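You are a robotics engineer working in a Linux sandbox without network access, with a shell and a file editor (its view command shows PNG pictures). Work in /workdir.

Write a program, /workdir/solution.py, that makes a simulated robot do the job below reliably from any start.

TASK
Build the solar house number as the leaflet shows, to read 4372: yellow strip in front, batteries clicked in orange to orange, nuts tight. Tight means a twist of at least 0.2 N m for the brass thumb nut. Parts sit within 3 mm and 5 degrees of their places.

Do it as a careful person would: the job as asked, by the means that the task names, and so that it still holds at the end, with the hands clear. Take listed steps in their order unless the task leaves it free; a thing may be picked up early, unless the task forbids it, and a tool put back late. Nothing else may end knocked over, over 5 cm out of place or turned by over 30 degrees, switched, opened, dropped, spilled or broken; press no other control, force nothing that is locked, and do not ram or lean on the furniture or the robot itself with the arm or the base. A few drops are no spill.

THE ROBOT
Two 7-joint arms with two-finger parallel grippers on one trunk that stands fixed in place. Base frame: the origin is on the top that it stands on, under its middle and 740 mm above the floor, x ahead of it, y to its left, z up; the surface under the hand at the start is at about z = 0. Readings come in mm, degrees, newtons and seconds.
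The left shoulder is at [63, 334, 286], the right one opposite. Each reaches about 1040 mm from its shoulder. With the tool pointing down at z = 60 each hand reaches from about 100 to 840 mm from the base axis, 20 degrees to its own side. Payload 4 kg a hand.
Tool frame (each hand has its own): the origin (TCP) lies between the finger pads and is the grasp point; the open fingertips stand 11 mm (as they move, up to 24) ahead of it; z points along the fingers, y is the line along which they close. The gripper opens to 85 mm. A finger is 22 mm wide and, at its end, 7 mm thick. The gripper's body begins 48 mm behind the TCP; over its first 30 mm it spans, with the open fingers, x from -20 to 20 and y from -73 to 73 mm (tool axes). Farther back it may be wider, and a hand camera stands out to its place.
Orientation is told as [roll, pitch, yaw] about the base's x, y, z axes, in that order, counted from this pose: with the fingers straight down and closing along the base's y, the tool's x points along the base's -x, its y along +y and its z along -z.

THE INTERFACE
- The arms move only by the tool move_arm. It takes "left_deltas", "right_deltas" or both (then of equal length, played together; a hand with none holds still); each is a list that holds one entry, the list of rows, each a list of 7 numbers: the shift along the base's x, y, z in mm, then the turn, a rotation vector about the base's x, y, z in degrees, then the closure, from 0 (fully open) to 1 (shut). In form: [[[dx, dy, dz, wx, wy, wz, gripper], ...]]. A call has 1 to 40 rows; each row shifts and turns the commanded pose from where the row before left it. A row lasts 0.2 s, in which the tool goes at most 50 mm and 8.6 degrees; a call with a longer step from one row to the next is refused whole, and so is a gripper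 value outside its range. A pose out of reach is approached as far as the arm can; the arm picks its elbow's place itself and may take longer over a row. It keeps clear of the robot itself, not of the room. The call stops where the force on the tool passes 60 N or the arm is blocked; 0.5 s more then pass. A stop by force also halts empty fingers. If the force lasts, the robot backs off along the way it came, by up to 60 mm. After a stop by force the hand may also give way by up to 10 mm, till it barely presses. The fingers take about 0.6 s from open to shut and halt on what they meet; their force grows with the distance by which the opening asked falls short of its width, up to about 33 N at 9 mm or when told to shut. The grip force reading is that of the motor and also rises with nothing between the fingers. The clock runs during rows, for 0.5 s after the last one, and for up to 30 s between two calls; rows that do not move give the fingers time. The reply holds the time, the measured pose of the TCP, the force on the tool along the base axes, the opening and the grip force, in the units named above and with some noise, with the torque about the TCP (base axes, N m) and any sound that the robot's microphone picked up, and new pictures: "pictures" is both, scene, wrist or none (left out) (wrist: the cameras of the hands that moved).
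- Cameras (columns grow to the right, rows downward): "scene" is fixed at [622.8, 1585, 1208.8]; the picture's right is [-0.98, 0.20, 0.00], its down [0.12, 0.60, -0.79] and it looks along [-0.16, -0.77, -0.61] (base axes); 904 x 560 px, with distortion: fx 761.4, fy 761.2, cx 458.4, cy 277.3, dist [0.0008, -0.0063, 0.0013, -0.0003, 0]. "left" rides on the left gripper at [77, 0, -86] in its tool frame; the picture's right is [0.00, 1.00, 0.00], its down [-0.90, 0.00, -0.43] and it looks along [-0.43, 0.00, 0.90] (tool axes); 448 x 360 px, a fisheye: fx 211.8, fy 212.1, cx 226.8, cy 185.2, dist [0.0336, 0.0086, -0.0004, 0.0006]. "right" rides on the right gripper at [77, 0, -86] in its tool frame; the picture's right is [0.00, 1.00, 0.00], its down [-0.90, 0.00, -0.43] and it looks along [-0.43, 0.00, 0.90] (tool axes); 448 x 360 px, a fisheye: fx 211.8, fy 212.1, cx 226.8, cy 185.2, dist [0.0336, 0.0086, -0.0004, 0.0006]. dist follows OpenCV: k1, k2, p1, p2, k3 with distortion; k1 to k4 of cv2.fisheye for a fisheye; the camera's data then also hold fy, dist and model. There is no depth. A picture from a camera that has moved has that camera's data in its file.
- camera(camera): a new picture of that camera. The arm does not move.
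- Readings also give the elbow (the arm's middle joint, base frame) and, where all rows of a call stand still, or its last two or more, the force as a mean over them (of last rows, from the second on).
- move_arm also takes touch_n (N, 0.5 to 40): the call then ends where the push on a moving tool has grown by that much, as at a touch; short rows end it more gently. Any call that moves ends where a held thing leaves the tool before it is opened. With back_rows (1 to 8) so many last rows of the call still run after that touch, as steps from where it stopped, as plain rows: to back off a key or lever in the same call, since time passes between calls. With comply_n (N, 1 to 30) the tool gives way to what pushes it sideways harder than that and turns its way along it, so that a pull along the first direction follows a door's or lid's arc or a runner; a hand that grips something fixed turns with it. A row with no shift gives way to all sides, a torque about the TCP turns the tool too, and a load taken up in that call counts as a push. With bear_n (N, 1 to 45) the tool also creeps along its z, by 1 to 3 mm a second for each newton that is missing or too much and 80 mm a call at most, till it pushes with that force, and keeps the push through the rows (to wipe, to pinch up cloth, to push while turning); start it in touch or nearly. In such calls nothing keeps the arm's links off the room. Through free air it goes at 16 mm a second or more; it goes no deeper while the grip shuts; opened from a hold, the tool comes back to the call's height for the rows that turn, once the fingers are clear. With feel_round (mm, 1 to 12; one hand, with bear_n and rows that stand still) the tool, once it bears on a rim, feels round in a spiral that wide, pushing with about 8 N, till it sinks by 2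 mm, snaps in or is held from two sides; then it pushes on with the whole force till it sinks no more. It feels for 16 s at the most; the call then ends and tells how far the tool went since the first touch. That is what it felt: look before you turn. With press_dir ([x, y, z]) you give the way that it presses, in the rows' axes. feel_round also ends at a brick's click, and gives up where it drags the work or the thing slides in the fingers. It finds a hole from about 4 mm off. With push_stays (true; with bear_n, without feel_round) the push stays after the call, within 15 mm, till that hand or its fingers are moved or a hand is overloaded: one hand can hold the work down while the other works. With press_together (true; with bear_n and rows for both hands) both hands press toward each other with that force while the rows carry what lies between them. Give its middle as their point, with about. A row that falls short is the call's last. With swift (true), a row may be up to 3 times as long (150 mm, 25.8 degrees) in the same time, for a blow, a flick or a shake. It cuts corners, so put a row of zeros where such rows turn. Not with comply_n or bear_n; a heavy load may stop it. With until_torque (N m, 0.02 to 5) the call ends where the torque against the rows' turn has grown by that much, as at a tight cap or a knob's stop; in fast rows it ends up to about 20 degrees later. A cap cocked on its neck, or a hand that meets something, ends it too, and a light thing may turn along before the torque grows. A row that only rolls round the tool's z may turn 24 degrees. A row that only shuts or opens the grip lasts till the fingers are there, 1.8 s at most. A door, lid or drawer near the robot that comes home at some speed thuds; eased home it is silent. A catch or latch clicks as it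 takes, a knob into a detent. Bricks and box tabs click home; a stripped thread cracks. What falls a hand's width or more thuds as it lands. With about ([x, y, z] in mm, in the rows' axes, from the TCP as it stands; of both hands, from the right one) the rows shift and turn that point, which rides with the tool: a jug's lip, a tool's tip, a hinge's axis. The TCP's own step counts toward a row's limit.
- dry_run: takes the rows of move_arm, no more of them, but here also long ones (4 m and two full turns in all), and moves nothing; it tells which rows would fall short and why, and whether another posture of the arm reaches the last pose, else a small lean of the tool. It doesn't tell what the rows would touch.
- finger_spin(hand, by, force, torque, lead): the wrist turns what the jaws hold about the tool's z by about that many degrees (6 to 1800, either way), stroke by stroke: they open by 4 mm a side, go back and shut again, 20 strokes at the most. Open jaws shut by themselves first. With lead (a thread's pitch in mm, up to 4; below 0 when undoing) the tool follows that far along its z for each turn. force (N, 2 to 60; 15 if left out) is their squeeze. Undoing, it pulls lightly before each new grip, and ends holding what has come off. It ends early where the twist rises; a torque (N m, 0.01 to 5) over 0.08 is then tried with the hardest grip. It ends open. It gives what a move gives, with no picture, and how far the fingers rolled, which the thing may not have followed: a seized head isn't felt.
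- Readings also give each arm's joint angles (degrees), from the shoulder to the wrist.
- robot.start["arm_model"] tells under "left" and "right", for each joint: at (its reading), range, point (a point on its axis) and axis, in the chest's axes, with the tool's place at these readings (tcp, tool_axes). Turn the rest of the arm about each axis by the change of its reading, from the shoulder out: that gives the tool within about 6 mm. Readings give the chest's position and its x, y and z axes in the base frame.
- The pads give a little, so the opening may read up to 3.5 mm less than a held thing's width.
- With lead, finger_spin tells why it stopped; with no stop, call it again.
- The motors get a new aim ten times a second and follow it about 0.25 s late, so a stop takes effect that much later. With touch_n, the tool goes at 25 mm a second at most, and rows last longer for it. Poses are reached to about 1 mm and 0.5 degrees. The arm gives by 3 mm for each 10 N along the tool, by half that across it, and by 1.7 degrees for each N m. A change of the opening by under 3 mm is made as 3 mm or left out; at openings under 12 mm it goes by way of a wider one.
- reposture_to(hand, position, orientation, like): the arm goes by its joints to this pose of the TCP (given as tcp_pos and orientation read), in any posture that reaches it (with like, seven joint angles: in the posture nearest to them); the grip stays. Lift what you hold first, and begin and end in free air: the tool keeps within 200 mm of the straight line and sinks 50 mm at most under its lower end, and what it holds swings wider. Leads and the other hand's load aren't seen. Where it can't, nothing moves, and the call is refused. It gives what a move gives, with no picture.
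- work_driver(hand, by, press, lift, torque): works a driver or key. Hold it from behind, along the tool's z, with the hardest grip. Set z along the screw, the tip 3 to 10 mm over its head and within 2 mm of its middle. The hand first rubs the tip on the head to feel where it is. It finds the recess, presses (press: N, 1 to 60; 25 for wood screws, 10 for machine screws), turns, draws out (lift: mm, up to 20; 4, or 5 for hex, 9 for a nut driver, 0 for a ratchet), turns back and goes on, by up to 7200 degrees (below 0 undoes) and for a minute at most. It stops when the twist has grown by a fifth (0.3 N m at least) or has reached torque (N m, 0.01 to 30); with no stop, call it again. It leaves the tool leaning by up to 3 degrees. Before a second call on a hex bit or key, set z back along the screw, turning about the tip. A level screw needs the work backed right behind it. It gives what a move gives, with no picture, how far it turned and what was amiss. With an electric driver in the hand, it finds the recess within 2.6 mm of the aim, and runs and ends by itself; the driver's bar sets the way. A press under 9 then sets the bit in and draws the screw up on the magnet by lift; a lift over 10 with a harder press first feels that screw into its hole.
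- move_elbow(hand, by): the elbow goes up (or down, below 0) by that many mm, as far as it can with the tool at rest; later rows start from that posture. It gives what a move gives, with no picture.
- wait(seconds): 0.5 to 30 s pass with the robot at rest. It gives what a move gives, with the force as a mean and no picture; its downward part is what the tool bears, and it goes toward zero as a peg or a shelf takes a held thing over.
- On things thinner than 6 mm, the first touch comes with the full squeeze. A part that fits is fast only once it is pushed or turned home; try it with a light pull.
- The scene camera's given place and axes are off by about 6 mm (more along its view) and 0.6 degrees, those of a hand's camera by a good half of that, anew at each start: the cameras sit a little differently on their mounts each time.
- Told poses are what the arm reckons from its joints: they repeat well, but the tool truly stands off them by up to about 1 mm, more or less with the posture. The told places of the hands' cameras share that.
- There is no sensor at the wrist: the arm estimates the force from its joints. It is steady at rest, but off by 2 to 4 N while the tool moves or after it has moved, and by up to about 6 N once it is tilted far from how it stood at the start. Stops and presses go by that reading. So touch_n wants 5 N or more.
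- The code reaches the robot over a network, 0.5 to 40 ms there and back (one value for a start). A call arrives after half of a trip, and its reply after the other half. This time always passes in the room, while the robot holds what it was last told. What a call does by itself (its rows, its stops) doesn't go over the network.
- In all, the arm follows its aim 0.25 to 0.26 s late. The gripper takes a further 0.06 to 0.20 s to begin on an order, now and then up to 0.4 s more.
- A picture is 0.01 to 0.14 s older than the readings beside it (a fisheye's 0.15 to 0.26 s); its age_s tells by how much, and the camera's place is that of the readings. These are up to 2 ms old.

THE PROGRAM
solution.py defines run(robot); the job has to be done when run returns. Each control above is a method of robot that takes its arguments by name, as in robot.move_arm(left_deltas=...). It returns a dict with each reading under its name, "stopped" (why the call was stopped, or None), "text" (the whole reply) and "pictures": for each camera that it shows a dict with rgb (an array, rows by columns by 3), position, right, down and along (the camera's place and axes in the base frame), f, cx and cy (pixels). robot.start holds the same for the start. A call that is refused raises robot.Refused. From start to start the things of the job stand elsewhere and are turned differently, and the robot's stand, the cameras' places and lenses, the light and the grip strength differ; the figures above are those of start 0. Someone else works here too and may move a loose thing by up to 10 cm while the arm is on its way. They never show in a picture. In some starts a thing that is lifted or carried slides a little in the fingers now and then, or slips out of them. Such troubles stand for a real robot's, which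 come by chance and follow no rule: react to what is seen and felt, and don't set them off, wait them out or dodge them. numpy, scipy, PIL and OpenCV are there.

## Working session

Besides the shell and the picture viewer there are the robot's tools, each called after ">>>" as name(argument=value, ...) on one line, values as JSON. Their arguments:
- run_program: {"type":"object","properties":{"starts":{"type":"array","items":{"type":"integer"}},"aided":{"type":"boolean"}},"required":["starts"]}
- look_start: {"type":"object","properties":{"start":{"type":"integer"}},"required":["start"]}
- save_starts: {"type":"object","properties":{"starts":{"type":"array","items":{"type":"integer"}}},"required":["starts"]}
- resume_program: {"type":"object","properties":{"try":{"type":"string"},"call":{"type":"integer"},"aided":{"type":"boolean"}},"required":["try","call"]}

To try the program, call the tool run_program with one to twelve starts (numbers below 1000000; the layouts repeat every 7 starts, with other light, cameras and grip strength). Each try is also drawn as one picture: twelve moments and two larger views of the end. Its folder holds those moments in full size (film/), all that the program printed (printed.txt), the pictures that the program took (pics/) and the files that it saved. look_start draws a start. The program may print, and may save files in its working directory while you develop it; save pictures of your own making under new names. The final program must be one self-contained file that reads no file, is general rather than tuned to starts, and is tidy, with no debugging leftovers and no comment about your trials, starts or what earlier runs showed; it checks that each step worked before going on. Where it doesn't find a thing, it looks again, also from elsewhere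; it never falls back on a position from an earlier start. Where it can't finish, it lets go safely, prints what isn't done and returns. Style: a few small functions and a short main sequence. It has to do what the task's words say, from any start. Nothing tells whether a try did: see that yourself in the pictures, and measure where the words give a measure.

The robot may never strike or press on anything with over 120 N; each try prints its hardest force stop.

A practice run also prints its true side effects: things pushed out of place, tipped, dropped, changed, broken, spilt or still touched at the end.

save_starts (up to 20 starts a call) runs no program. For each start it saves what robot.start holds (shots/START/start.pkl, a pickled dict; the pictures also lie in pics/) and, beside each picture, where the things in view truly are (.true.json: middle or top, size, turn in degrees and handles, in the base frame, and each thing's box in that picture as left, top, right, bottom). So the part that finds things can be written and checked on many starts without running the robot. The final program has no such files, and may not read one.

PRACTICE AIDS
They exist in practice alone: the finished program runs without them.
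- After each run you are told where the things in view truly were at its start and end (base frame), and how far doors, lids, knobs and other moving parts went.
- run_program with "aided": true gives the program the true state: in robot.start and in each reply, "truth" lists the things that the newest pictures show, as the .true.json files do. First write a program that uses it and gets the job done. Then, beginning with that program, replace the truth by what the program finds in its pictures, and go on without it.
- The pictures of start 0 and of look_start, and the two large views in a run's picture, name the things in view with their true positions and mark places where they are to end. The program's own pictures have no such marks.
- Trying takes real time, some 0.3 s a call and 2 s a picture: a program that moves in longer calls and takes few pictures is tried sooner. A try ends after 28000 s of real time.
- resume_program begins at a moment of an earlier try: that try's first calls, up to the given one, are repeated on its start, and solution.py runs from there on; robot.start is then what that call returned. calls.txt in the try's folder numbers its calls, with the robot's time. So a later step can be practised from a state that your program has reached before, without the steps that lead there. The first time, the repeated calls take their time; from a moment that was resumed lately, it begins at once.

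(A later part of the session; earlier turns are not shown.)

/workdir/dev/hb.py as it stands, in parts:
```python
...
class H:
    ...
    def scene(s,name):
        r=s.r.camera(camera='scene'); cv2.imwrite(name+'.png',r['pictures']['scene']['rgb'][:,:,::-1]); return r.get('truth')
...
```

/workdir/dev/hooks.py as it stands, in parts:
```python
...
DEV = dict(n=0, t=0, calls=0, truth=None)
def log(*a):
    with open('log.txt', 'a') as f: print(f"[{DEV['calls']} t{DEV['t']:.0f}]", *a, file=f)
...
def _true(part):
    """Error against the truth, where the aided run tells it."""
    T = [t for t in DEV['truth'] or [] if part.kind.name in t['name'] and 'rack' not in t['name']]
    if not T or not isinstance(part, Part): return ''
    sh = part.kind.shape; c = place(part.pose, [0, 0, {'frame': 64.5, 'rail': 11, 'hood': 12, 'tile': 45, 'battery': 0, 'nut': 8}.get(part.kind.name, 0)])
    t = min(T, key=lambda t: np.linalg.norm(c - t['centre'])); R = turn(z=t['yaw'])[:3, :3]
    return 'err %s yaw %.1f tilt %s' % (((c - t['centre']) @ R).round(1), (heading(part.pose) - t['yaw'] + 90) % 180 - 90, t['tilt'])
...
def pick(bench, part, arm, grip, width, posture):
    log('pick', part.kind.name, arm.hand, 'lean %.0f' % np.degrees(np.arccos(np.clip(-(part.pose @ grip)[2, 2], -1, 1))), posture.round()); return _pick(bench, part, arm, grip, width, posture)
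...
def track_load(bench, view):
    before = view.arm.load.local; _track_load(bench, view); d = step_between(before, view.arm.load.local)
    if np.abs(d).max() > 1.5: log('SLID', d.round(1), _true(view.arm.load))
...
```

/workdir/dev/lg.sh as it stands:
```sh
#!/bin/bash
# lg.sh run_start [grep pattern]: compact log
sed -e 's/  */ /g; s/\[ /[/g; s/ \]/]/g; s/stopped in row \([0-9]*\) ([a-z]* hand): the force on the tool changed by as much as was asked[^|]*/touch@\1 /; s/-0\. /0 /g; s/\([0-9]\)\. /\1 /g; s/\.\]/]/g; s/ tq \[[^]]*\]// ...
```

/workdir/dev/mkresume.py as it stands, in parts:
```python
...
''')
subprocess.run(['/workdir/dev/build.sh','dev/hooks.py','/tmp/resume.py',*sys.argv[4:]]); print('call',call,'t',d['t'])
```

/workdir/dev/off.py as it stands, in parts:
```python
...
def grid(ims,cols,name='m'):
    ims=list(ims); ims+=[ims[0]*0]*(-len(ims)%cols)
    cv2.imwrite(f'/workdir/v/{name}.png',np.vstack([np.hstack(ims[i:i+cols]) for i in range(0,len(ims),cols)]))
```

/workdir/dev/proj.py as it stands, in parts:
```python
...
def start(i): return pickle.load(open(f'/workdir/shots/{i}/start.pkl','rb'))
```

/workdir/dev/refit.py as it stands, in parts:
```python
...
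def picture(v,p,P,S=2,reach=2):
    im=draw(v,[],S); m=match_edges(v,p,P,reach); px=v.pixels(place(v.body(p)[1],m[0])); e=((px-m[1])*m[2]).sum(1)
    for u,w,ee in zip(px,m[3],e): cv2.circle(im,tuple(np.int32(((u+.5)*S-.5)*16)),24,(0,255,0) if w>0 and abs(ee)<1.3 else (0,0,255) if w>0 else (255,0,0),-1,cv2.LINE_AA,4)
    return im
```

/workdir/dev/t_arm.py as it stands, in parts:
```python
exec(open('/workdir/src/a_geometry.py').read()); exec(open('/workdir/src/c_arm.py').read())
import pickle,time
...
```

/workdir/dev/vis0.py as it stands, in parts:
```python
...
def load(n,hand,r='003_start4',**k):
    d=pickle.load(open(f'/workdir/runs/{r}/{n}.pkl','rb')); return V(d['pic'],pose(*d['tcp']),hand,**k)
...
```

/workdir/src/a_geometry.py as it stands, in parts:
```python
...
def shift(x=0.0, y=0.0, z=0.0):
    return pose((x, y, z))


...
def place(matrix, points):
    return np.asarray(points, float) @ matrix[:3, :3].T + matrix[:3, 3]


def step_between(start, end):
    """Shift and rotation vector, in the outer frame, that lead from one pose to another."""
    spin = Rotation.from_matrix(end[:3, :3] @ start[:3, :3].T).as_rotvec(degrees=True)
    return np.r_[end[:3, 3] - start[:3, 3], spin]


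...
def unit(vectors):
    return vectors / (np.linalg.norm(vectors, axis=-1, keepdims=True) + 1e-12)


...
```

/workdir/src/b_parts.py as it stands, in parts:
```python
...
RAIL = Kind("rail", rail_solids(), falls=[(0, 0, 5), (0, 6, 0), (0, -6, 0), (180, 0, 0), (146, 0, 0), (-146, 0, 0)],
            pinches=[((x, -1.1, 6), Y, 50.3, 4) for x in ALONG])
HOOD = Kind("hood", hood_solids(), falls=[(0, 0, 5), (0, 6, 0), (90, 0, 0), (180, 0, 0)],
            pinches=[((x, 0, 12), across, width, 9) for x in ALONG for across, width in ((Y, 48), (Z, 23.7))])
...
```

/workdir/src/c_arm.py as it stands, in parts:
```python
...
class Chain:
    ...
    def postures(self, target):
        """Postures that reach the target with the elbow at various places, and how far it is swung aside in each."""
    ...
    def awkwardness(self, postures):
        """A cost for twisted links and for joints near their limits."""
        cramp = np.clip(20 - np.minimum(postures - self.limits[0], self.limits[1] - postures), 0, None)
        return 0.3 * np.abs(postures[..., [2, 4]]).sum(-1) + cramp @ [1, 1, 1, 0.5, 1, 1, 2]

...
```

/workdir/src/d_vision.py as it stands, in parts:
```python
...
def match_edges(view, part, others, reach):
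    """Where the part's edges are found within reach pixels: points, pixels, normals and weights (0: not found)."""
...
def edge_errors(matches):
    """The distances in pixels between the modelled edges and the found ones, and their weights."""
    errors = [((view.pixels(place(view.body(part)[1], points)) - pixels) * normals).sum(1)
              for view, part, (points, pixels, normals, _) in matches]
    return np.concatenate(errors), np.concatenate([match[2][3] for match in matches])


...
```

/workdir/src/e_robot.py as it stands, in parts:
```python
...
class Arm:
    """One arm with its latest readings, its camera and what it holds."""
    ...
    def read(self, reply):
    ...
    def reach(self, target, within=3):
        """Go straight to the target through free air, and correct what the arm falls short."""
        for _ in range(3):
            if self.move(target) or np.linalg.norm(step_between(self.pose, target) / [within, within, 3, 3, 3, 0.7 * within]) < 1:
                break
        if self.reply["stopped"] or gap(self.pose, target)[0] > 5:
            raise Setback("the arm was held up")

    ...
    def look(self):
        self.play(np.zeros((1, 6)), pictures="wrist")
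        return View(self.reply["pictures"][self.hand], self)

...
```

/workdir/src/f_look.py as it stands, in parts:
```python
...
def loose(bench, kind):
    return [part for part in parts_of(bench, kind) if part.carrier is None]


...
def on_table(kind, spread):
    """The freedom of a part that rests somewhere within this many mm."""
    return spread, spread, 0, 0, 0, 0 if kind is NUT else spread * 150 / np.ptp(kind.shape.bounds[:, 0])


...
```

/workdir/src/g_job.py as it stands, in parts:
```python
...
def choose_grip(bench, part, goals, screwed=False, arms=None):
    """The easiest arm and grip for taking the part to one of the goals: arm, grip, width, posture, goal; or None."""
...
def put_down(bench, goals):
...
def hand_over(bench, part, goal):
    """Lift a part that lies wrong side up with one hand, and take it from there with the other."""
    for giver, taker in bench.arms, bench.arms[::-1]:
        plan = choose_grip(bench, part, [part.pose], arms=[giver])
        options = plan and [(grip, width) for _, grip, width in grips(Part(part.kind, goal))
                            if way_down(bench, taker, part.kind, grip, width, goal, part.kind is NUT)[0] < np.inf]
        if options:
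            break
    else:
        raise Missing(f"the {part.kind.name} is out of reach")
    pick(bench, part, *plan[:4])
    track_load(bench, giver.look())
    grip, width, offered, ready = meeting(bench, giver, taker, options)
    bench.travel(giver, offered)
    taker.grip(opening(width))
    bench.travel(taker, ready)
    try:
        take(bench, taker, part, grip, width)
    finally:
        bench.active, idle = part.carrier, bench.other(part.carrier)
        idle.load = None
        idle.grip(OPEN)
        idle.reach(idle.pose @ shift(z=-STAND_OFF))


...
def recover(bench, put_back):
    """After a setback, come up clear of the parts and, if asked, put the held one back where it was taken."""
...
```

```bash
cd /workdir; dev/lg.sh 026_start42 "." 230 | grep -v "^.*truth" | grep -v "None | stops so far: 1$" | sed -n '50,100p'; sed -n 185,200p runs/026_start42/calls.txt; sed -n 50,66p runs/026_start42/calls.txt; cat runs/026_start42/printed.txt; ls runs/026_start42 | wc -l
```

```text
[93 t517] took 50.4 [1 -2.2 -2.8] err [2.3 -1.1 0.6] yaw -1.1 tilt 170
[94 t517] fit v21 rail 0.00 d[0 0 0 0 0 0] err [2.3 -1.1 0.3] yaw -1.1 tilt 170
[94 t517] SETBACK the rail sits badly in the fingers
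[94 t517] route left [-25 10 1 127 -8 74 -10] -> [-8 15 0 120 -17 73 -23] c 30 vias 0 cpu 0.1
[99 t528] reply left [195.2 348.5 34.9] f [0.4, -0.1, 0.4] w 50.4 | touch@11 | stops so far: 1
[99 t528] touch 8 height -0.00 aside before [0.22 -0.33] after [0.42 0.27] f [0.4 -0.1 0.4]
[101 t530] route left [-20 11 7 129 -9 72 -8] -> [-100 10 0 130 -22 70 -101] c 30 vias 0 cpu 0.1
[104 t537] route left [-96 10 4 130 -22 70 -100] -> [93 1 0 135 22 74 75] c 30 vias 1 cpu 0.6
[109 t551] route left [80 1 -12 135 22 74 75] -> [24 16 0 113 10 85 28] c 30 vias 1 cpu 0.1
[112 t556] route left [23 16 0 113 11 84 28] -> [-46 26 0 107 -1 82 92] c 30 vias 0 cpu 0.1
[115 t562] spot rail [22, 23, 24, 25] [([191.0, 345.0, 11.0], -138, 180, None, 'new')] cpu 20
[115 t562] pick rail left lean 10 [-25 2 0 127 -3 61 -14]
[116 t593] route left [-46 26 0 107 -1 82 92] -> [-25 2 0 127 -3 61 -14] c 30 vias 0 cpu 0.1
[119 t600] fit v26 rail 0.97 d[-0.5 -0.4 0 0 0 -0.1] err [0.4 -1.5 0.3] yaw -0.4 tilt 180
[121 t602] fit v27 rail 0.96 d[0.2 0.1 0 0 0 0.1] err [0.2 -1.5 0.3] yaw -0.4 tilt 180
[121 t602] take left x -86 [-25 21 0 139 -6 30 -11] [254.7 402.6 79.2]
[124 t608] took 50.4 [-0.7 0.2 -0.4] err [1.6 -2.1 6.2] yaw -0.6 tilt 176
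[125 t608] fit v28 rail 0.51 d[0 -0.8 0.6 0.2 0.4 0.4] err [1.6 -3 5.5] yaw -1.0 tilt 176
[125 t608] route left [-23 2 2 127 -3 61 -15] -> [0 -11 0 138 90 -80 -3] c 30 vias 1 cpu 2.3
[129 t626] route right [0 -15 0 96 0 99 0] -> [-21 4 0 134 104 -94 11] c 30 vias 2 cpu 2.9
[134 t643] take right x -1 [-15 4 7 135 104 -94 12] [325.5 -111.7 432.1]
[136 t649] took 50.8 [0 0.2 0.7] err [1.6 5.4 0.1] yaw 5.0 tilt 88
[138 t651] route left [-7 -12 20 135 110 -100 -3] -> [-110 9 0 74 0 97 0] c 30 vias 0 cpu 0.1
[142 t664] route right [-1 6 -4 136 86 -78 13] -> [48 57 0 36 0 97 0] c 30 vias 1 cpu 0.7
[150 t678] fit v29 rail 0.48 d[-0.4 -0.9 -0.2 0.9 0.5 1.2] err [1.4 0.3 -5.5] yaw -0.4 tilt 4
[150 t678] SLID [-0.9 -0.1 -5.6 0.6 -4 0.7] err [0 1 -0.1] yaw 0.2 tilt 4
[150 t678] fit v29 frame 0.84 d[0 0.8 0 0 0 -0.3] err [-0.7 -1.9 -0.5] yaw -0.4 tilt 0
[153 t684] fit v30 rail 0.95 d[0.2 0 -0.1 -0.1 0 0.1] err [-0.1 1.5 -0.1] yaw 0.5 tilt 1
[155 t687] reply right [393.8 191.7 125] f [-1.3, -0.3, 1.2] w 50.8 | touch@5 | stops so far: 1
[155 t687] touch 10 height -0.00 aside before [0.15 -0.06] after [0.35 -0.16] f [-1.3 -0.3 1.2]
185 402.1 s move_arm
186 404.6 s move_arm
187 406.0 s move_arm
188 407.5 s move_arm
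189 408.2 s move_arm
190 415.8 s reposture_to
191 418.6 s reposture_to
192 419.8 s move_arm
193 420.9 s move_arm
194 421.7 s move_arm
195 422.4 s move_arm
196 426.8 s move_arm
197 432.1 s reposture_to
198 434.9 s reposture_to
199 437.2 s reposture_to
200 438.9 s move_arm
50 107.6 s move_arm
51 109.9 s move_arm
52 111.1 s move_arm
53 112.6 s move_arm
54 114.6 s reposture_to
55 115.3 s move_arm
56 116.2 s move_arm
57 117.3 s move_arm
58 118.0 s move_arm
59 118.9 s move_arm
60 119.6 s move_arm
61 120.3 s move_arm
62 124.1 s move_arm
63 125.2 s move_arm
64 126.5 s move_arm
65 127.5 s move_arm
66 129.9 s reposture_to
35
```

View /workdir/runs/026_start42/film.png

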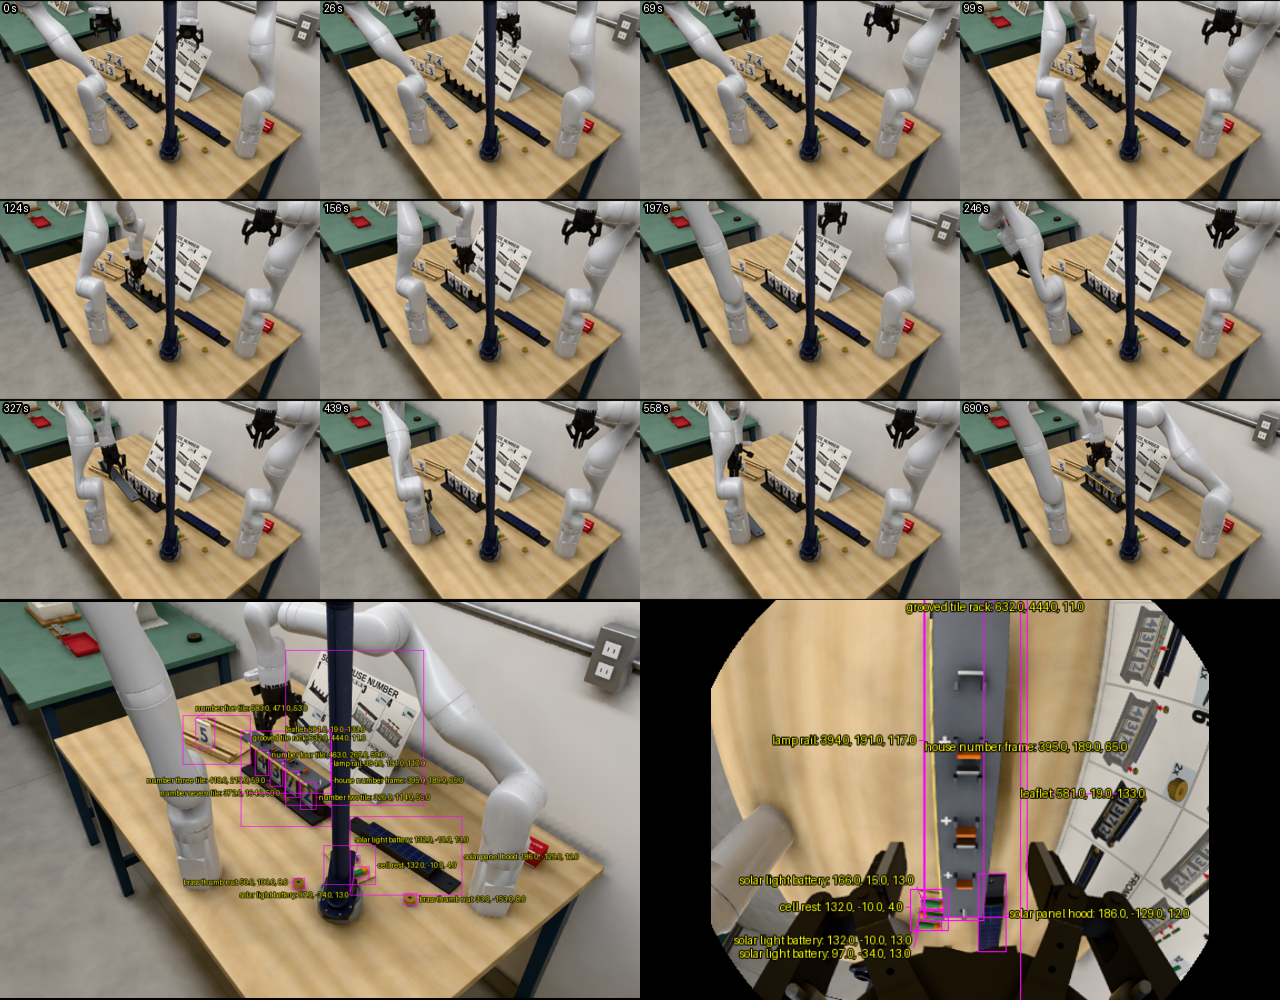

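```bash
cd /workdir; export OMP_NUM_THREADS=1 OPENBLAS_NUM_THREADS=1; python3 - <<'EOF'
import re,glob,numpy as np,pickle
Q=[]
for f in glob.glob('/workdir/runs/02[04]*/log.txt')+glob.glob('/workdir/runs/023*/log.txt'):
    for l in open(f):
        m=re.search(r'route (\w+) \[(.*?)\] -> \[(.*?)\]',l)
        if m: Q.append(([float(x) for x in m[3].split()],f.split('/')[3]))
A=np.array([q for q,_ in Q]); print(len(A),np.percentile(A[:,5],[0,.5,1,5,50])); print([(q,f) for q,f in Q if q[5]<12][:12])
V=[pickle.load(open(f,'rb'))['joints'][5] for f in glob.glob('/workdir/runs/024*/v*.pkl')]; print(len(V),np.sort(V)[:10])
print(pickle.load(open('/workdir/shots/0/start.pkl','rb'))['arm_model']['left']['range'])
EOF
cat > /tmp/t2.py <<'EOF'
import sys; sys.path.insert(0,'/workdir/dev'); from refit import *
class B: pass
ims=[]
_fit=fit
def fit(pairs,freedom,others,reaches=(6,3,2),pivot=None):
    r=_fit(pairs,freedom,others,reaches,pivot); p=pairs[0][1]; print('   %.2f'%r[p],step_between(S0,p.local).round(1),err(pairs[0][0],p).round(1),'tilt %.1f'%p.tilt); return r
import off; off.fit=fit
for n in (7,21,28):
    v,P=scene('026_start42',n); b=B(); b.parts=P; S0=v.arm.load.local; print(n)
    try: track_load(b,v)
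    except Setback as e: print(e)
    ims.append(picture(v,v.arm.load,P,1.5,4)[:,:])
grid(ims,2)
EOF
python3 /tmp/t2.py
```

```text
2669 [-59.    11.    19.68  39.    77.  ]
[([-80.0, 17.0, -25.0, 124.0, 13.0, 5.0, 91.0], '024_start42'), ([-41.0, 11.0, -0.0, 123.0, 15.0, 11.0, 117.0], '024_start43'), ([-54.0, 18.0, 0.0, 134.0, -99.0, -58.0, 33.0], '024_start33'), ([-47.0, 11.0, -1.0, 132.0, 7.0, 2.0, 84.0], '024_start36'), ([-23.0, 21.0, -21.0, 110.0, -4.0, 11.0, 16.0], '023_start105'), ([-11.0, 26.0, 0.0, 112.0, 90.0, -19.0, -65.0], '023_start105'), ([-5.0, 25.0, 0.0, 119.0, -117.0, -52.0, 46.0], '023_start101'), ([82.0, 17.0, -0.0, 121.0, -36.0, 9.0, -55.0], '023_start101'), ([80.0, 28.0, -0.0, 113.0, -17.0, -6.0, 15.0], '023_start101'), ([46.0, 33.0, -33.0, 111.0, -24.0, -3.0, 47.0], '023_start101'), ([19.0, 48.0, 0.0, 94.0, -83.0, -59.0, 41.0], '023_start98'), ([-21.0, 20.0, 0.0, 129.0, -108.0, -46.0, 43.0], '023_start110')]
961 [-56.6   0.8   2.9   5.6  11.5  14.2  16.6  18.7  18.9  19.4]
[[-175.0, 175.0], [-126.0, 126.0], [-175.0, 175.0], [2.0, 145.0], [-175.0, 175.0], [-117.0, 117.0], [-175.0, 175.0]]
7
   0.00 [-0.  -0.1 -0.   0.2  0.1  0.4] [ 1.4 -1.6  3.1 -1.6] tilt 179.4
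   0.13 [ 0.1 -0.3  1.5  2.1  2.8  0.4] [ 1.2 -2.2  1.7 -2.3] tilt 176.9
   0.30 [ 0.  -0.1  0.2  1.7  0.8  0.4] [ 1.2 -1.9  3.  -2.1] tilt 178.9
   0.00 [ 0.4 -0.1  3.2 -1.3  6.8 -0.3] [ 0.8 -1.4  0.1 -0.3] tilt 173.0
   0.02 [  0.1  -0.   -4.8   0.  -15.6  -0. ] [ 2.5 -1.7  8.  -1.3] tilt 164.4
   0.02 [ 1.  -0.   5.4 -0.5 13.5 -0.2] [-0.3 -1.4 -2.  -0.6] tilt 166.5
   0.25 [ 1.2 -0.5 -0.5  3.3  0.8  0.9] [-0.2 -2.6  3.2 -3.2] tilt 177.7
   0.05 [ 0.6  0.1 -0.  -0.4 -9.4 -0. ] [ 2.5 -1.5  3.1 -1.1] tilt 170.6
   0.00 [ 2.1  0.   2.9 -1.2  7.1 -0.4] [-0.9 -1.3 -0.3 -0.3] tilt 172.7
   0.04 [  0.4  -0.   -1.5  -0.1 -16.1   0. ] [ 3.5 -1.6  4.8 -1.3] tilt 163.9
   0.00 [ 2.1  0.1  3.2 -1.3  7.2 -0.4] [-0.9 -1.2 -0.5 -0.2] tilt 172.6
   0.00 [ 3.4 -0.2  0.9  1.   3.4  0.6] [-2.2 -1.8  1.1 -2.1] tilt 176.6
   0.02 [ 1.5  0.3  3.3 -1.2 -9.4  0. ] [ 2.8 -1.1 -0.3 -1. ] tilt 170.4
   0.00 [ 4.1  0.1  2.3 -1.3  7.3 -0.4] [-3.1 -1.1 -0.3 -0.2] tilt 172.5
   0.04 [  0.7   0.1   2.5  -0.5 -16.6   0. ] [ 4.7 -1.5  1.  -1.3] tilt 163.3
   0.00 [ 4.2  0.3  2.9 -1.6  7.6 -0.4] [-3.1 -0.9 -0.9 -0. ] tilt 172.2
the rail sits badly in the fingers
21
   0.00 [-0. -0. -0. -0. -0.  0.] [ 2.3 -1.1  0.3 -1.1] tilt 179.9
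   0.12 [-0.1  0.  -2.4 -1.3  0.1 -0.1] [ 1.1 -0.8  2.4 -0.3] tilt 179.0
   0.00 [ 0.3  0.1 -2.4 -0.1 -5.7  0.1] [ 1.8 -0.9  2.3 -1.1] tilt 174.3
   0.43 [-0.6  0.2 -0.6  0.7  6.8  0.3] [ 1.1 -0.9  1.2 -1.7] tilt 173.2
   0.06 [  1.2   0.1  -1.   -0.6 -17.9  -0. ] [ 4.1 -0.9  1.1 -0.8] tilt 162.1
   0.01 [-0.9  0.   1.6 -0.6 14.1  0. ] [ 1.2 -0.9 -0.2 -0.7] tilt 165.9
   0.00 [2.1 0.  3.4 0.  0.  0. ] [ 2.3 -1.1 -3.7 -1.1] tilt 179.9
   0.00 [ 2.1  0.1  1.8 -0.7 -8.4  0.1] [ 3.  -0.8 -2.2 -0.7] tilt 171.6
   0.11 [ 1.7  0.  -0.3  0.8  8.3  0.2] [-0.9 -1.1 -0.2 -1.7] tilt 171.7
   0.00 [  2.2   0.1   3.   -0.4 -16.3   0.1] [ 5.1 -1.  -2.9 -0.9] tilt 163.7
   0.00 [ 1.6 -0.   0.5  0.  14.4 -0.1] [-1.5 -1.1 -0.6 -1. ] tilt 165.6
   0.05 [ 5.   0.1  7.6 -0.6  3.4 -0.1] [ 1.4 -0.9 -8.7 -0.6] tilt 176.6
   0.03 [ 4.1 -0.2  8.4  1.9 -9.2  0.1] [ 4.9 -1.6 -8.8 -2. ] tilt 170.6
   0.00 [ 5.   0.   6.7 -0.   5.7  0. ] [ 0.5 -1.  -8.  -1. ] tilt 174.3
   0.00 [  3.6   0.    9.3   0.  -16.    0. ] [ 7.2 -1.2 -9.  -1. ] tilt 164.0
   0.01 [ 5.2  0.1  3.4 -0.3 14.2  0. ] [-3.  -0.9 -5.  -0.9] tilt 165.8
the rail sits badly in the fingers
28
   0.51 [-0.  -0.8  0.6  0.2  0.4  0.4] [ 1.6 -3.   5.5 -1. ] tilt 179.2
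   0.67 [ 1.3  0.7  7.3 -0.8  4.4 -0.4] [ 0.7 -1.3 -1.4 -0. ] tilt 175.2
   0.67 [ 1.2  0.6  7.  -0.5  4.2 -0.4] [ 0.8 -1.5 -1.  -0.1] tilt 175.4
   0.67 [ 1.3  0.8  7.7 -1.   4.5 -0.4] [ 0.7 -1.2 -1.7  0. ] tilt 175.1
   0.04 [  3.6   0.3 -27.8  -0.5 -20.8  -0.2] [-2.7 -1.8 33.5 -0.5] tilt 159.5
   0.24 [ 0.   1.4 10.7 -1.9  5.8 -0.5] [ 2.3 -0.4 -4.5  0.4] tilt 173.6
   0.68 [ 1.4  0.8  8.  -1.   4.6 -0.4] [ 0.7 -1.2 -2.   0.1] tilt 175.0
   0.48 [ 0.8  0.3  5.8  0.2  3.2 -0.2] [ 1.1 -1.9  0.2 -0.4] tilt 176.4
   0.66 [ 1.5  0.9  8.4 -1.2  4.8 -0.4] [ 0.6 -1.  -2.4  0.1] tilt 174.8
   0.04 [  2.3   0.2 -19.3  -0.4 -17.9  -0.2] [-0.5 -1.9 25.2 -0.4] tilt 162.4
   0.66 [ 1.6  1.1  8.8 -1.4  4.9 -0.4] [ 0.6 -0.9 -2.9  0.2] tilt 174.6
   0.66 [ 1.6  1.   8.7 -1.3  4.9 -0.5] [ 0.6 -0.9 -2.8  0.2] tilt 174.6
   0.09 [-0.1  0.4 -3.3 -0.5 -8.8 -0.2] [ 2.8 -1.7  9.4 -0.4] tilt 171.5
   0.66 [ 1.7  1.2  9.4 -1.6  5.1 -0.5] [ 0.5 -0.7 -3.4  0.2] tilt 174.3
   0.07 [  1.2   0.2  -8.7  -0.2 -14.4  -0.1] [ 1.6 -2.  14.8 -0.4] tilt 166.0
   0.66 [ 1.8  1.4 10.  -1.9  5.4 -0.5] [ 0.4 -0.4 -4.   0.3] tilt 174.0
```

View /workdir/v/m.png

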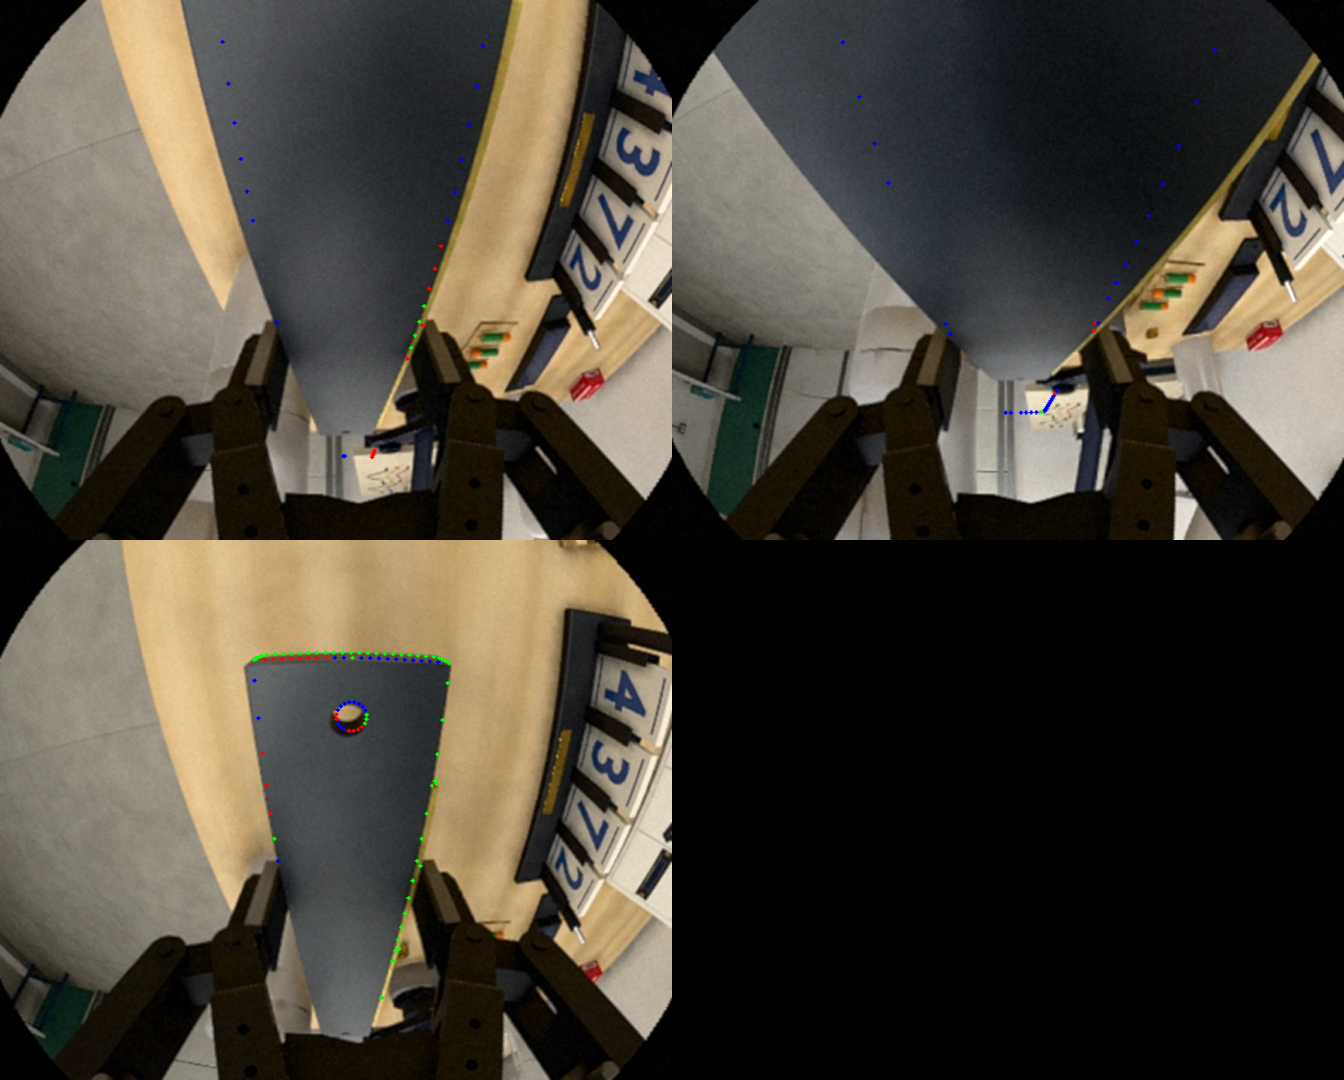

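```bash
cd /workdir; export OMP_NUM_THREADS=1 OPENBLAS_NUM_THREADS=1; python3 - <<'EOF'
import sys; sys.path.insert(0,'dev'); from ed import *
sub('src/c_arm.py',[('''        """A cost for twisted links and for joints near their limits."""''','''        """A cost for twisted links, a wrist that is bent back and joints near their limits."""'''),
('''        return 0.3 * np.abs(postures[..., [2, 4]]).sum(-1) + cramp @''','''        return 0.3 * np.abs(postures[..., [2, 4]]).sum(-1) + 100 * (postures[..., 5] < 8) + cramp @''')])
sub('src/g_job.py',[('''    track_load(bench, giver.look())
''','')])
s=open('dev/hooks.py').read()
s+='''_arm_init = Arm.__init__
def _dev_arm_init(self, robot, hand):
    _arm_init(self, robot, hand)
    if not DEV.get('wrapped'):
        DEV['wrapped'] = True; rp = robot.reposture_to
        def reposture_to(**k):
            try: return rp(**k)
            except robot.Refused as e: log('REFUSED', k['hand'], np.round(k['like']), str(e)[:200]); raise
        try: robot.reposture_to = reposture_to
        except Exception as e: log('cannot wrap', e)
Arm.__init__ = _dev_arm_init
'''
open('dev/hooks.py','w').write(s)
EOF
dev/lg.sh 024_start38 "." 200 | awk '/===== rail/{p=1} p' | grep -v route | head -12; dev/lg.sh 024_start35 "." 200 | awk '/===== rail/{p=1} p' | grep -v route | head -4
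cat > dev/x5.py <<'EOF'

NSTEPS = 1
_grips5 = grips
def tilt_of(part):
    T = [t for t in DEV['truth'] or [] if part.kind.name in t['name']]; return _true(part) if T else 'unseen'
def carry_out(b, step):
    global grips
    for kind, cases in ((RAIL, ((85, 0), (-50, 0), (50, 10), (-50, 20), (85, 32), (0, 32))), (HOOD, ((85, 0), (-50, 10), (85, 20), (20, 32)))):
        part = loose(b, kind)[0]
        for x, lean in cases:
            def grips(p):
                out = []
                for c, g, w in _grips5(p):
                    l = np.degrees(np.arccos(np.clip(-g[2, 2], -1, 1))); tip = place(g, (0, 0, 19))[0]
                    if abs(l - lean) < 1 and abs(tip - x) < 9: out.append((c, g, w))
                return out
            plan = choose_grip(b, part, [part.pose])
            if not plan: log('X5 no plan', kind.name, x, lean); continue
            home = part.pose
            try:
                pick(b, part, *plan[:4]); arm = b.active; v = arm.look(); log('X5', kind.name, x, lean, 'tcp x %.0f' % plan[1][0, 3], 'axis', plan[1][:3, 2], tilt_of(part))
                arm.reach(shift(z=40) @ arm.pose); arm.reach(shift(z=-40) @ arm.pose); v = arm.look(); log('X5   later', tilt_of(part))
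                with contextlib.suppress(Setback): track_load(b, v)
                log('X5   tracked', tilt_of(part))
                put_down(b, [home]); b.failed = []; part.local = home; arm.look(); fit([(arm.look(), part)], {part: on_table(kind, 10)}, b.parts, (12, 8, 5, 3))
            except Setback as e:
                log('X5 setback', e); recover(b, True); break
EOF
python3 dev/mkresume.py 024_start35 25 rail dev/x5.py
```

```text
[132 t262] ===== rail
[132 t262] pick rail right lean 32 [78 29 0 99 -8 20 13]
[141 t284] fit v33 rail 0.97 d[-0.5 -1 0 0 0 0] 
[143 t286] fit v34 rail 0.99 d[0.2 0.6 0 0 0 -0] 
[149 t295] fit v35 rail 0.98 d[0 0.1 -0.1 0.1 0 0.3] 
[149 t295] fit v35 frame 0.81 d[0.6 -0.9 0 0 0 -0.1] 
[152 t298] fit v36 rail 0.98 d[0 0 0 0 0 0] 
[156 t303] reply right [301.2 267.4 131.2] f [-0.7, -2.6, 3.5] w 50.4 | touch@5 | 
[156 t303] touch 10 height 0.03 aside before [-0.66 0.13] after [0.24 0.73] f [-0.7 -2.6 3.5]
[158 t305] ===== battery 1
[158 t305] pick battery right lean 10 [77 25 0 96 -8 66 139]
[162 t313] fit v37 battery 0.94 d[0.5 -1 0 0 0 0.4] 
[101 t178] ===== rail
[101 t178] pick rail right lean 0 [72 56 0 37 0 87 -29]
[108 t193] fit v25 rail 0.98 d[0.3 0.6 0 0 0 -0] 
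[110 t195] fit v26 rail 0.99 d[-0.2 0.1 0 0 0 -0] 
1704 solution.py
call ['108'] t 193.1
```

>>> resume_program(try="024_start35", call=108, aided=true)

```text
start 35: the program ran to its end; ended at 463 s after 203 calls; force stops 0; side effects: none; picture: runs/027_start35/film.png
truly, at the start (base frame, mm): house number frame middle [395.0, 189.0, 65.0], turned -132.0 degrees; number four tile middle [659.0, 382.0, 53.0], turned -119.0 degrees; number three tile middle [545.0, 403.0, 53.0], turned -119.0 degrees; number seven tile middle [699.0, 452.0, 53.0], turned -119.0 degrees; number two tile middle [622.0, 539.0, 53.0], turned -119.0 degrees; lamp rail middle [260.0, 303.0, 11.0], turned -137.0 degrees; solar panel hood middle [186.0, -129.0, 12.0], turned -129.0 degrees; solar light battery middle [166.0, 15.0, 13.0], turned -55.0 degrees; solar light battery middle [132.0, -10.0, 13.0], turned 125.0 degrees; solar light battery middle [97.0, -34.0, 13.0], turned -55.0 degrees; brass thumb nut middle [50.0, 100.0, 8.0], turned -116.0 degrees; brass thumb nut middle [33.0, -153.0, 8.0], turned -134.0 degrees; leaflet middle [581.0, 19.0, 133.0], turned -134.0 degrees; number five tile middle [583.0, 471.0, 53.0], turned -119.0 degrees; grooved tile rack middle [632.0, 444.0, 11.0], turned -119.0 degrees; cell rest middle [132.0, -10.0, 4.0], turned -145.0 degrees
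truly, at the end (base frame, mm): house number frame middle [395.0, 189.0, 65.0], turned -132.0 degrees; number four tile middle [463.0, 266.0, 59.0], turned -132.0 degrees; number three tile middle [417.0, 214.0, 59.0], turned -133.0 degrees; number seven tile middle [372.0, 164.0, 59.0], turned -132.0 degrees; number two tile middle [326.0, 114.0, 59.0], turned -132.0 degrees; lamp rail middle [262.0, 303.0, 11.0], turned -137.0 degrees; solar panel hood middle [187.0, -128.0, 12.0], turned -128.0 degrees; solar light battery middle [166.0, 15.0, 13.0], turned -55.0 degrees; solar light battery middle [132.0, -10.0, 13.0], turned 125.0 degrees; solar light battery middle [97.0, -34.0, 13.0], turned -55.0 degrees; brass thumb nut middle [50.0, 100.0, 8.0], turned -116.0 degrees; brass thumb nut middle [33.0, -153.0, 8.0], turned -134.0 degrees; cell rest middle [132.0, -10.0, 4.0], turned -145.0 degrees; wall plug box middle [219.0, -431.0, 20.0], turned -128.0 degrees; leaflet middle [581.0, 19.0, 133.0], turned -134.0 degrees
```

```bash
cd /workdir; dev/lg.sh 027_start35 "X5|SETB|SLID|REFUSED|cannot|touch [0-9]" 170 | sed 's/ aside.*//'
```

```text
[9 t205] X5 rail 85 0 tcp x 85 axis [0 0 -1] err [-0.4 1.2 0.4] yaw -0.6 tilt 0
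[12 t208] X5 later err [-0.5 1.7 0.6] yaw -0.6 tilt 0
[12 t208] X5 tracked err [-0.7 1.6 0.3] yaw -0.4 tilt 0
[17 t215] touch 8 height -0.15
[21 t219] X5 no plan rail -50 0
[30 t231] X5 rail 50 10 tcp x 51 axis [-0.17 0 -0.98] err [-0.5 1.3 0.4] yaw 0.6 tilt 0
[33 t234] X5 later err [0 0.7 -0] yaw 0.6 tilt 0
[33 t234] X5 tracked err [-0.1 1 -0.4] yaw 0.3 tilt 0
[38 t241] touch 8 height -0.05
[51 t257] X5 rail -50 20 tcp x -47 axis [-0.34 0 -0.94] err [-0.4 2.1 -0.3] yaw 0.4 tilt 0
[54 t259] X5 later err [0.3 1.6 -0.6] yaw 0.4 tilt 0
[54 t259] X5 tracked err [0.2 1.4 -0.5] yaw 0.2 tilt 0
[58 t267] touch 8 height -0.32
[72 t285] X5 rail 85 32 tcp x 91 axis [-0.53 0 -0.85] err [-0.6 0.5 0.2] yaw 0.4 tilt 0
[75 t287] X5 later err [-0.6 0.8 0.3] yaw 0.4 tilt 0
[75 t287] X5 tracked err [-0.5 0.9 0.2] yaw 0.3 tilt 0
[81 t296] touch 8 height 0.11
[95 t313] X5 rail 0 32 tcp x 6 axis [-0.53 0 -0.85] err [-0.6 1.3 0.7] yaw -0.1 tilt 0
[98 t315] X5 later err [-1.4 1 0.6] yaw 0.0 tilt 0
[98 t315] X5 tracked err [-0.8 1.1 0.3] yaw 0.3 tilt 0
[104 t324] touch 8 height 0.05
[122 t356] X5 hood 85 0 tcp x 85 axis [0 0 -1] err [0.4 -0.2 0.1] yaw 0.5 tilt 0
[125 t359] X5 later err [0.4 -1.2 -0.2] yaw 0.5 tilt 0
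[125 t359] X5 tracked err [0.4 -0.8 -0] yaw 0.3 tilt 0
[129 t366] touch 8 height -0.34
[142 t381] X5 hood -50 10 tcp x -49 axis [-0.17 0 -0.98] err [0.6 0.6 0.2] yaw 0.3 tilt 0
[145 t384] X5 later err [1.2 -0.3 -0.3] yaw 0.3 tilt 0
[145 t384] X5 tracked err [0.9 -0.4 -0.2] yaw 0.2 tilt 0
[150 t391] touch 8 height 0.15
[163 t408] X5 hood 85 20 tcp x 83 axis [0.34 0 -0.94] err [0.7 -0.3 -0.3] yaw -0.3 tilt 0
[166 t410] X5 later err [0.7 -0.4 0.1] yaw -0.3 tilt 0
[166 t410] SETBACK the hood sits badly in the fingers
[166 t410] X5 tracked err [0.7 -0.4 0.1] yaw -0.3 tilt 0
[171 t419] touch 8 height 0.20
[188 t447] X5 hood 20 32 tcp x 17 axis [0.53 0 -0.85] err [0.3 0.7 -0.3] yaw -0.4 tilt 0
[191 t450] X5 later err [0.1 -0.1 -0.2] yaw -0.4 tilt 0
[191 t450] X5 tracked err [0.1 -0.1 -0.2] yaw -0.1 tilt 0
[197 t458] touch 8 height -0.09
```

```bash
cd /workdir; export OMP_NUM_THREADS=1 OPENBLAS_NUM_THREADS=1; dev/lg.sh 027_start35 "fit v.* hood" 170 | sed -n '12,26p'; cat dev/t_load.sh dev/t_load.py dev/t_load_sum.py
```

```text
[175 t423] fit v48 hood 0.91 d[0.3 0.1 0 0 0 0] err [0.2 -0.3 -0] yaw -0.2 tilt 0
[182 t439] fit v49 hood 0.89 d[1.2 0.5 0 0 0 0] err [-0.9 0.4 -0] yaw -0.2 tilt 0
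[184 t441] fit v50 hood 0.88 d[-0.6 -0.6 0 0 0 0] err [-0.1 0.3 -0] yaw -0.1 tilt 0
[191 t450] fit v52 hood 0.86 d[0 0 0 -0.2 -0.1 -0.2] err [0.1 -0.1 -0.2] yaw -0.1 tilt 0
[201 t462] fit v54 hood 0.89 d[-0.4 0.9 0 0 0 0.1] err [0 0.3 -0] yaw -0.1 tilt 0
#!/bin/bash
cd /workdir; export OMP_NUM_THREADS=1 OPENBLAS_NUM_THREADS=1
ls runs | grep -E "^0(18|19|2[0-9])_" | grep -E "${2:-.}" > /tmp/tl_runs
python3 dev/t_load.py $(awk 'NR%2' /tmp/tl_runs) > /tmp/tl_a 2>/tmp/tl_err & python3 dev/t_load.py $(awk 'NR%2==0' /tmp/tl_runs) > /tmp/tl_b 2>>/tmp/tl_err; wait; cat /tmp/tl_a /tmp/tl_b > /tmp/tl_$1.json; tail -3 /tmp/tl_err
"""Chained in-hand tracking over saved runs; writes one line per view to stdout."""
import sys; sys.path.insert(0,'/workdir/dev'); from refit import *
class B: pass
def terr(v,p):
    T=[t for t in v.d['truth'] or [] if p.kind.name in t['name'] and 'rack' not in t['name']]
    if not T: return np.full(4,np.nan)
    c=place(p.pose,[0,0,{'frame':64.5,'rail':11,'hood':12,'tile':45,'battery':0,'nut':8}.get(p.kind.name,0)])
    if p.kind is RAIL: c=c-1.15*p.pose[:3,1]
    t=min(T,key=lambda t:np.linalg.norm(c-t['centre'])); return np.r_[(c-t['centre'])@v.tool[:3,:3],0 if p.kind is BATTERY else p.tilt-t['tilt']]
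for run in sys.argv[1:]:
    mine=None
    for f in sorted(glob.glob(f'/workdir/runs/{run}/v*.pkl')):
        n=int(f[-7:-4]); d=pickle.load(open(f,'rb'))
        if not any(isinstance(c,str) for k,l,c,_ in d['state']): mine=None; continue
        v,P=scene(run,n); L=v.arm.load; fr=[p for p in P if p.kind is FRAME][0]
        if abs(place(inverse(fr.pose),L.middle)[1])>(125 if L.kind in (RAIL,HOOD) else 40) or (L.kind is TILE and d['w']>30): continue
        pass; b=B(); b.parts=P; first=mine is None
        if not first: L.local=mine
        before=L.local; e0=terr(v,L); t=time.process_time()
        try: track_load(b,v); r='ok'
        except Setback: r='BAD'
        mine=L.local; pad=inverse(before)@shift(z=15); s=step_between(before@pad,mine@pad)
        print(json.dumps(dict(run=run,n=n,kind=L.kind.name,first=first,r=r,w=float(d['w']),step=s.round(1).tolist(),e0=e0.round(1).tolist(),e=terr(v,L).round(1).tolist(),cpu=time.process_time()-t)),flush=True)
import sys,json,numpy as np; np.set_printoptions(precision=1,suppress=True,linewidth=200)
R=sorted([json.loads(l) for l in open(f'/tmp/tl_{sys.argv[1]}.json')],key=lambda r:(r['kind'],r['run'],r['n']))
for k in ('tile','rail','hood','battery','nut'):
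    A=[r for r in R if r['kind']==k]; E=np.array([r['e'] for r in A]); E=E[~np.isnan(E[:,0])]
    print(k,len(A),'bad',sum(r['r']=='BAD' for r in A),'median',np.median(E,0),'p90',np.percentile(abs(E),90,axis=0),'cpu %.1f'%np.mean([r['cpu'] for r in A]))
    if len(sys.argv)>2 and k in sys.argv[2]:
        last=None
        for r in A:
            big=np.abs(r['step']).max()>1.8; wrong=np.nanmax(np.abs(np.nan_to_num(r['e']))/[2,2,2.5,3])>1
            if (big or wrong or r['r']=='BAD') and not (not big and last==(r['run'],r['n']-1)): print('  ',r['run'].replace('_start','/'),r['n'],'F' if r['first'] else ' ',r['r'],'w%.0f'%r['w'],np.array(r['step']),*(['was',np.array(r['e0']),'now',np.array(r['e']),'WRONG'*int(wrong)] if r['e'][0]==r['e'][0] else []))
            if big or wrong or r['r']=='BAD': last=(r['run'],r['n'])
```

```bash
cd /workdir; export OMP_NUM_THREADS=1 OPENBLAS_NUM_THREADS=1; ls runs/024_start35/*.pkl | wc -l; cat > /tmp/t3.py <<'EOF'
import sys; sys.path.insert(0,'/workdir/dev'); from refit import *
def both(v,p,P,reach=2):
    matches=[(v,p,match_edges(v,p,P,reach))]; errors,weights=edge_errors(matches)
    moved=[[(view,part,(points+0.1*axis,*rest)) for view,part,(points,*rest) in matches] for axis in (X,Y,Z)]
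    sway=unit(np.transpose([edge_errors(s)[0]-errors for s in moved]))[:,:2]**2
    return ((weights>0)&(np.abs(errors)<1.3))@sway/(sway.sum(0)+sway.max(0)+1e-9),sway.sum(0)
ims=[]
for f in sorted(glob.glob('/workdir/runs/027_start35/v*.pkl')):
    n=int(f[-7:-4]); v,P=scene('027_start35',n); L=v.arm.load
    if L:
        fit([(v,L)],{L:(0.4,0.3,0.2,0.5,0.3,0.4)},P,(4,3,2),18*Z); s=both(v,L,P); print(n,L.kind.name,*s)
        if L.kind is HOOD and n%2==0: ims.append(picture(v,L,P,1.5,2))
grid(ims[:4],2)
EOF
python3 /tmp/t3.py
```

```text
55
3 rail [0.99 0.96] [80.07 94.42]
4 rail [0.99 0.96] [80.07 94.42]
9 rail [0.99 0.95] [ 91.28 104.74]
10 rail [0.99 0.94] [ 91.28 104.73]
15 rail [0.95 0.96] [73.64 70.69]
16 rail [0.96 0.95] [73.63 70.69]
21 rail [0.99 0.96] [ 89.09 110.18]
22 rail [0.99 0.96] [ 89.4  110.18]
27 rail [0.99 0.97] [93.35 95.56]
28 rail [0.99 0.97] [93.34 95.56]
33 hood [0.94 0.97] [ 0.   31.59]
34 hood [0.94 0.97] [ 0.  31.6]
39 hood [0.86 0.96] [11.82 24.73]
40 hood [0.86 0.96] [11.82 24.73]
45 hood [0.   0.93] [ 0.2  24.98]
46 hood [0.   0.93] [ 0.2  24.98]
51 hood [0.88 0.93] [ 0.   21.78]
52 hood [0.89 0.93] [ 0.   21.78]
```

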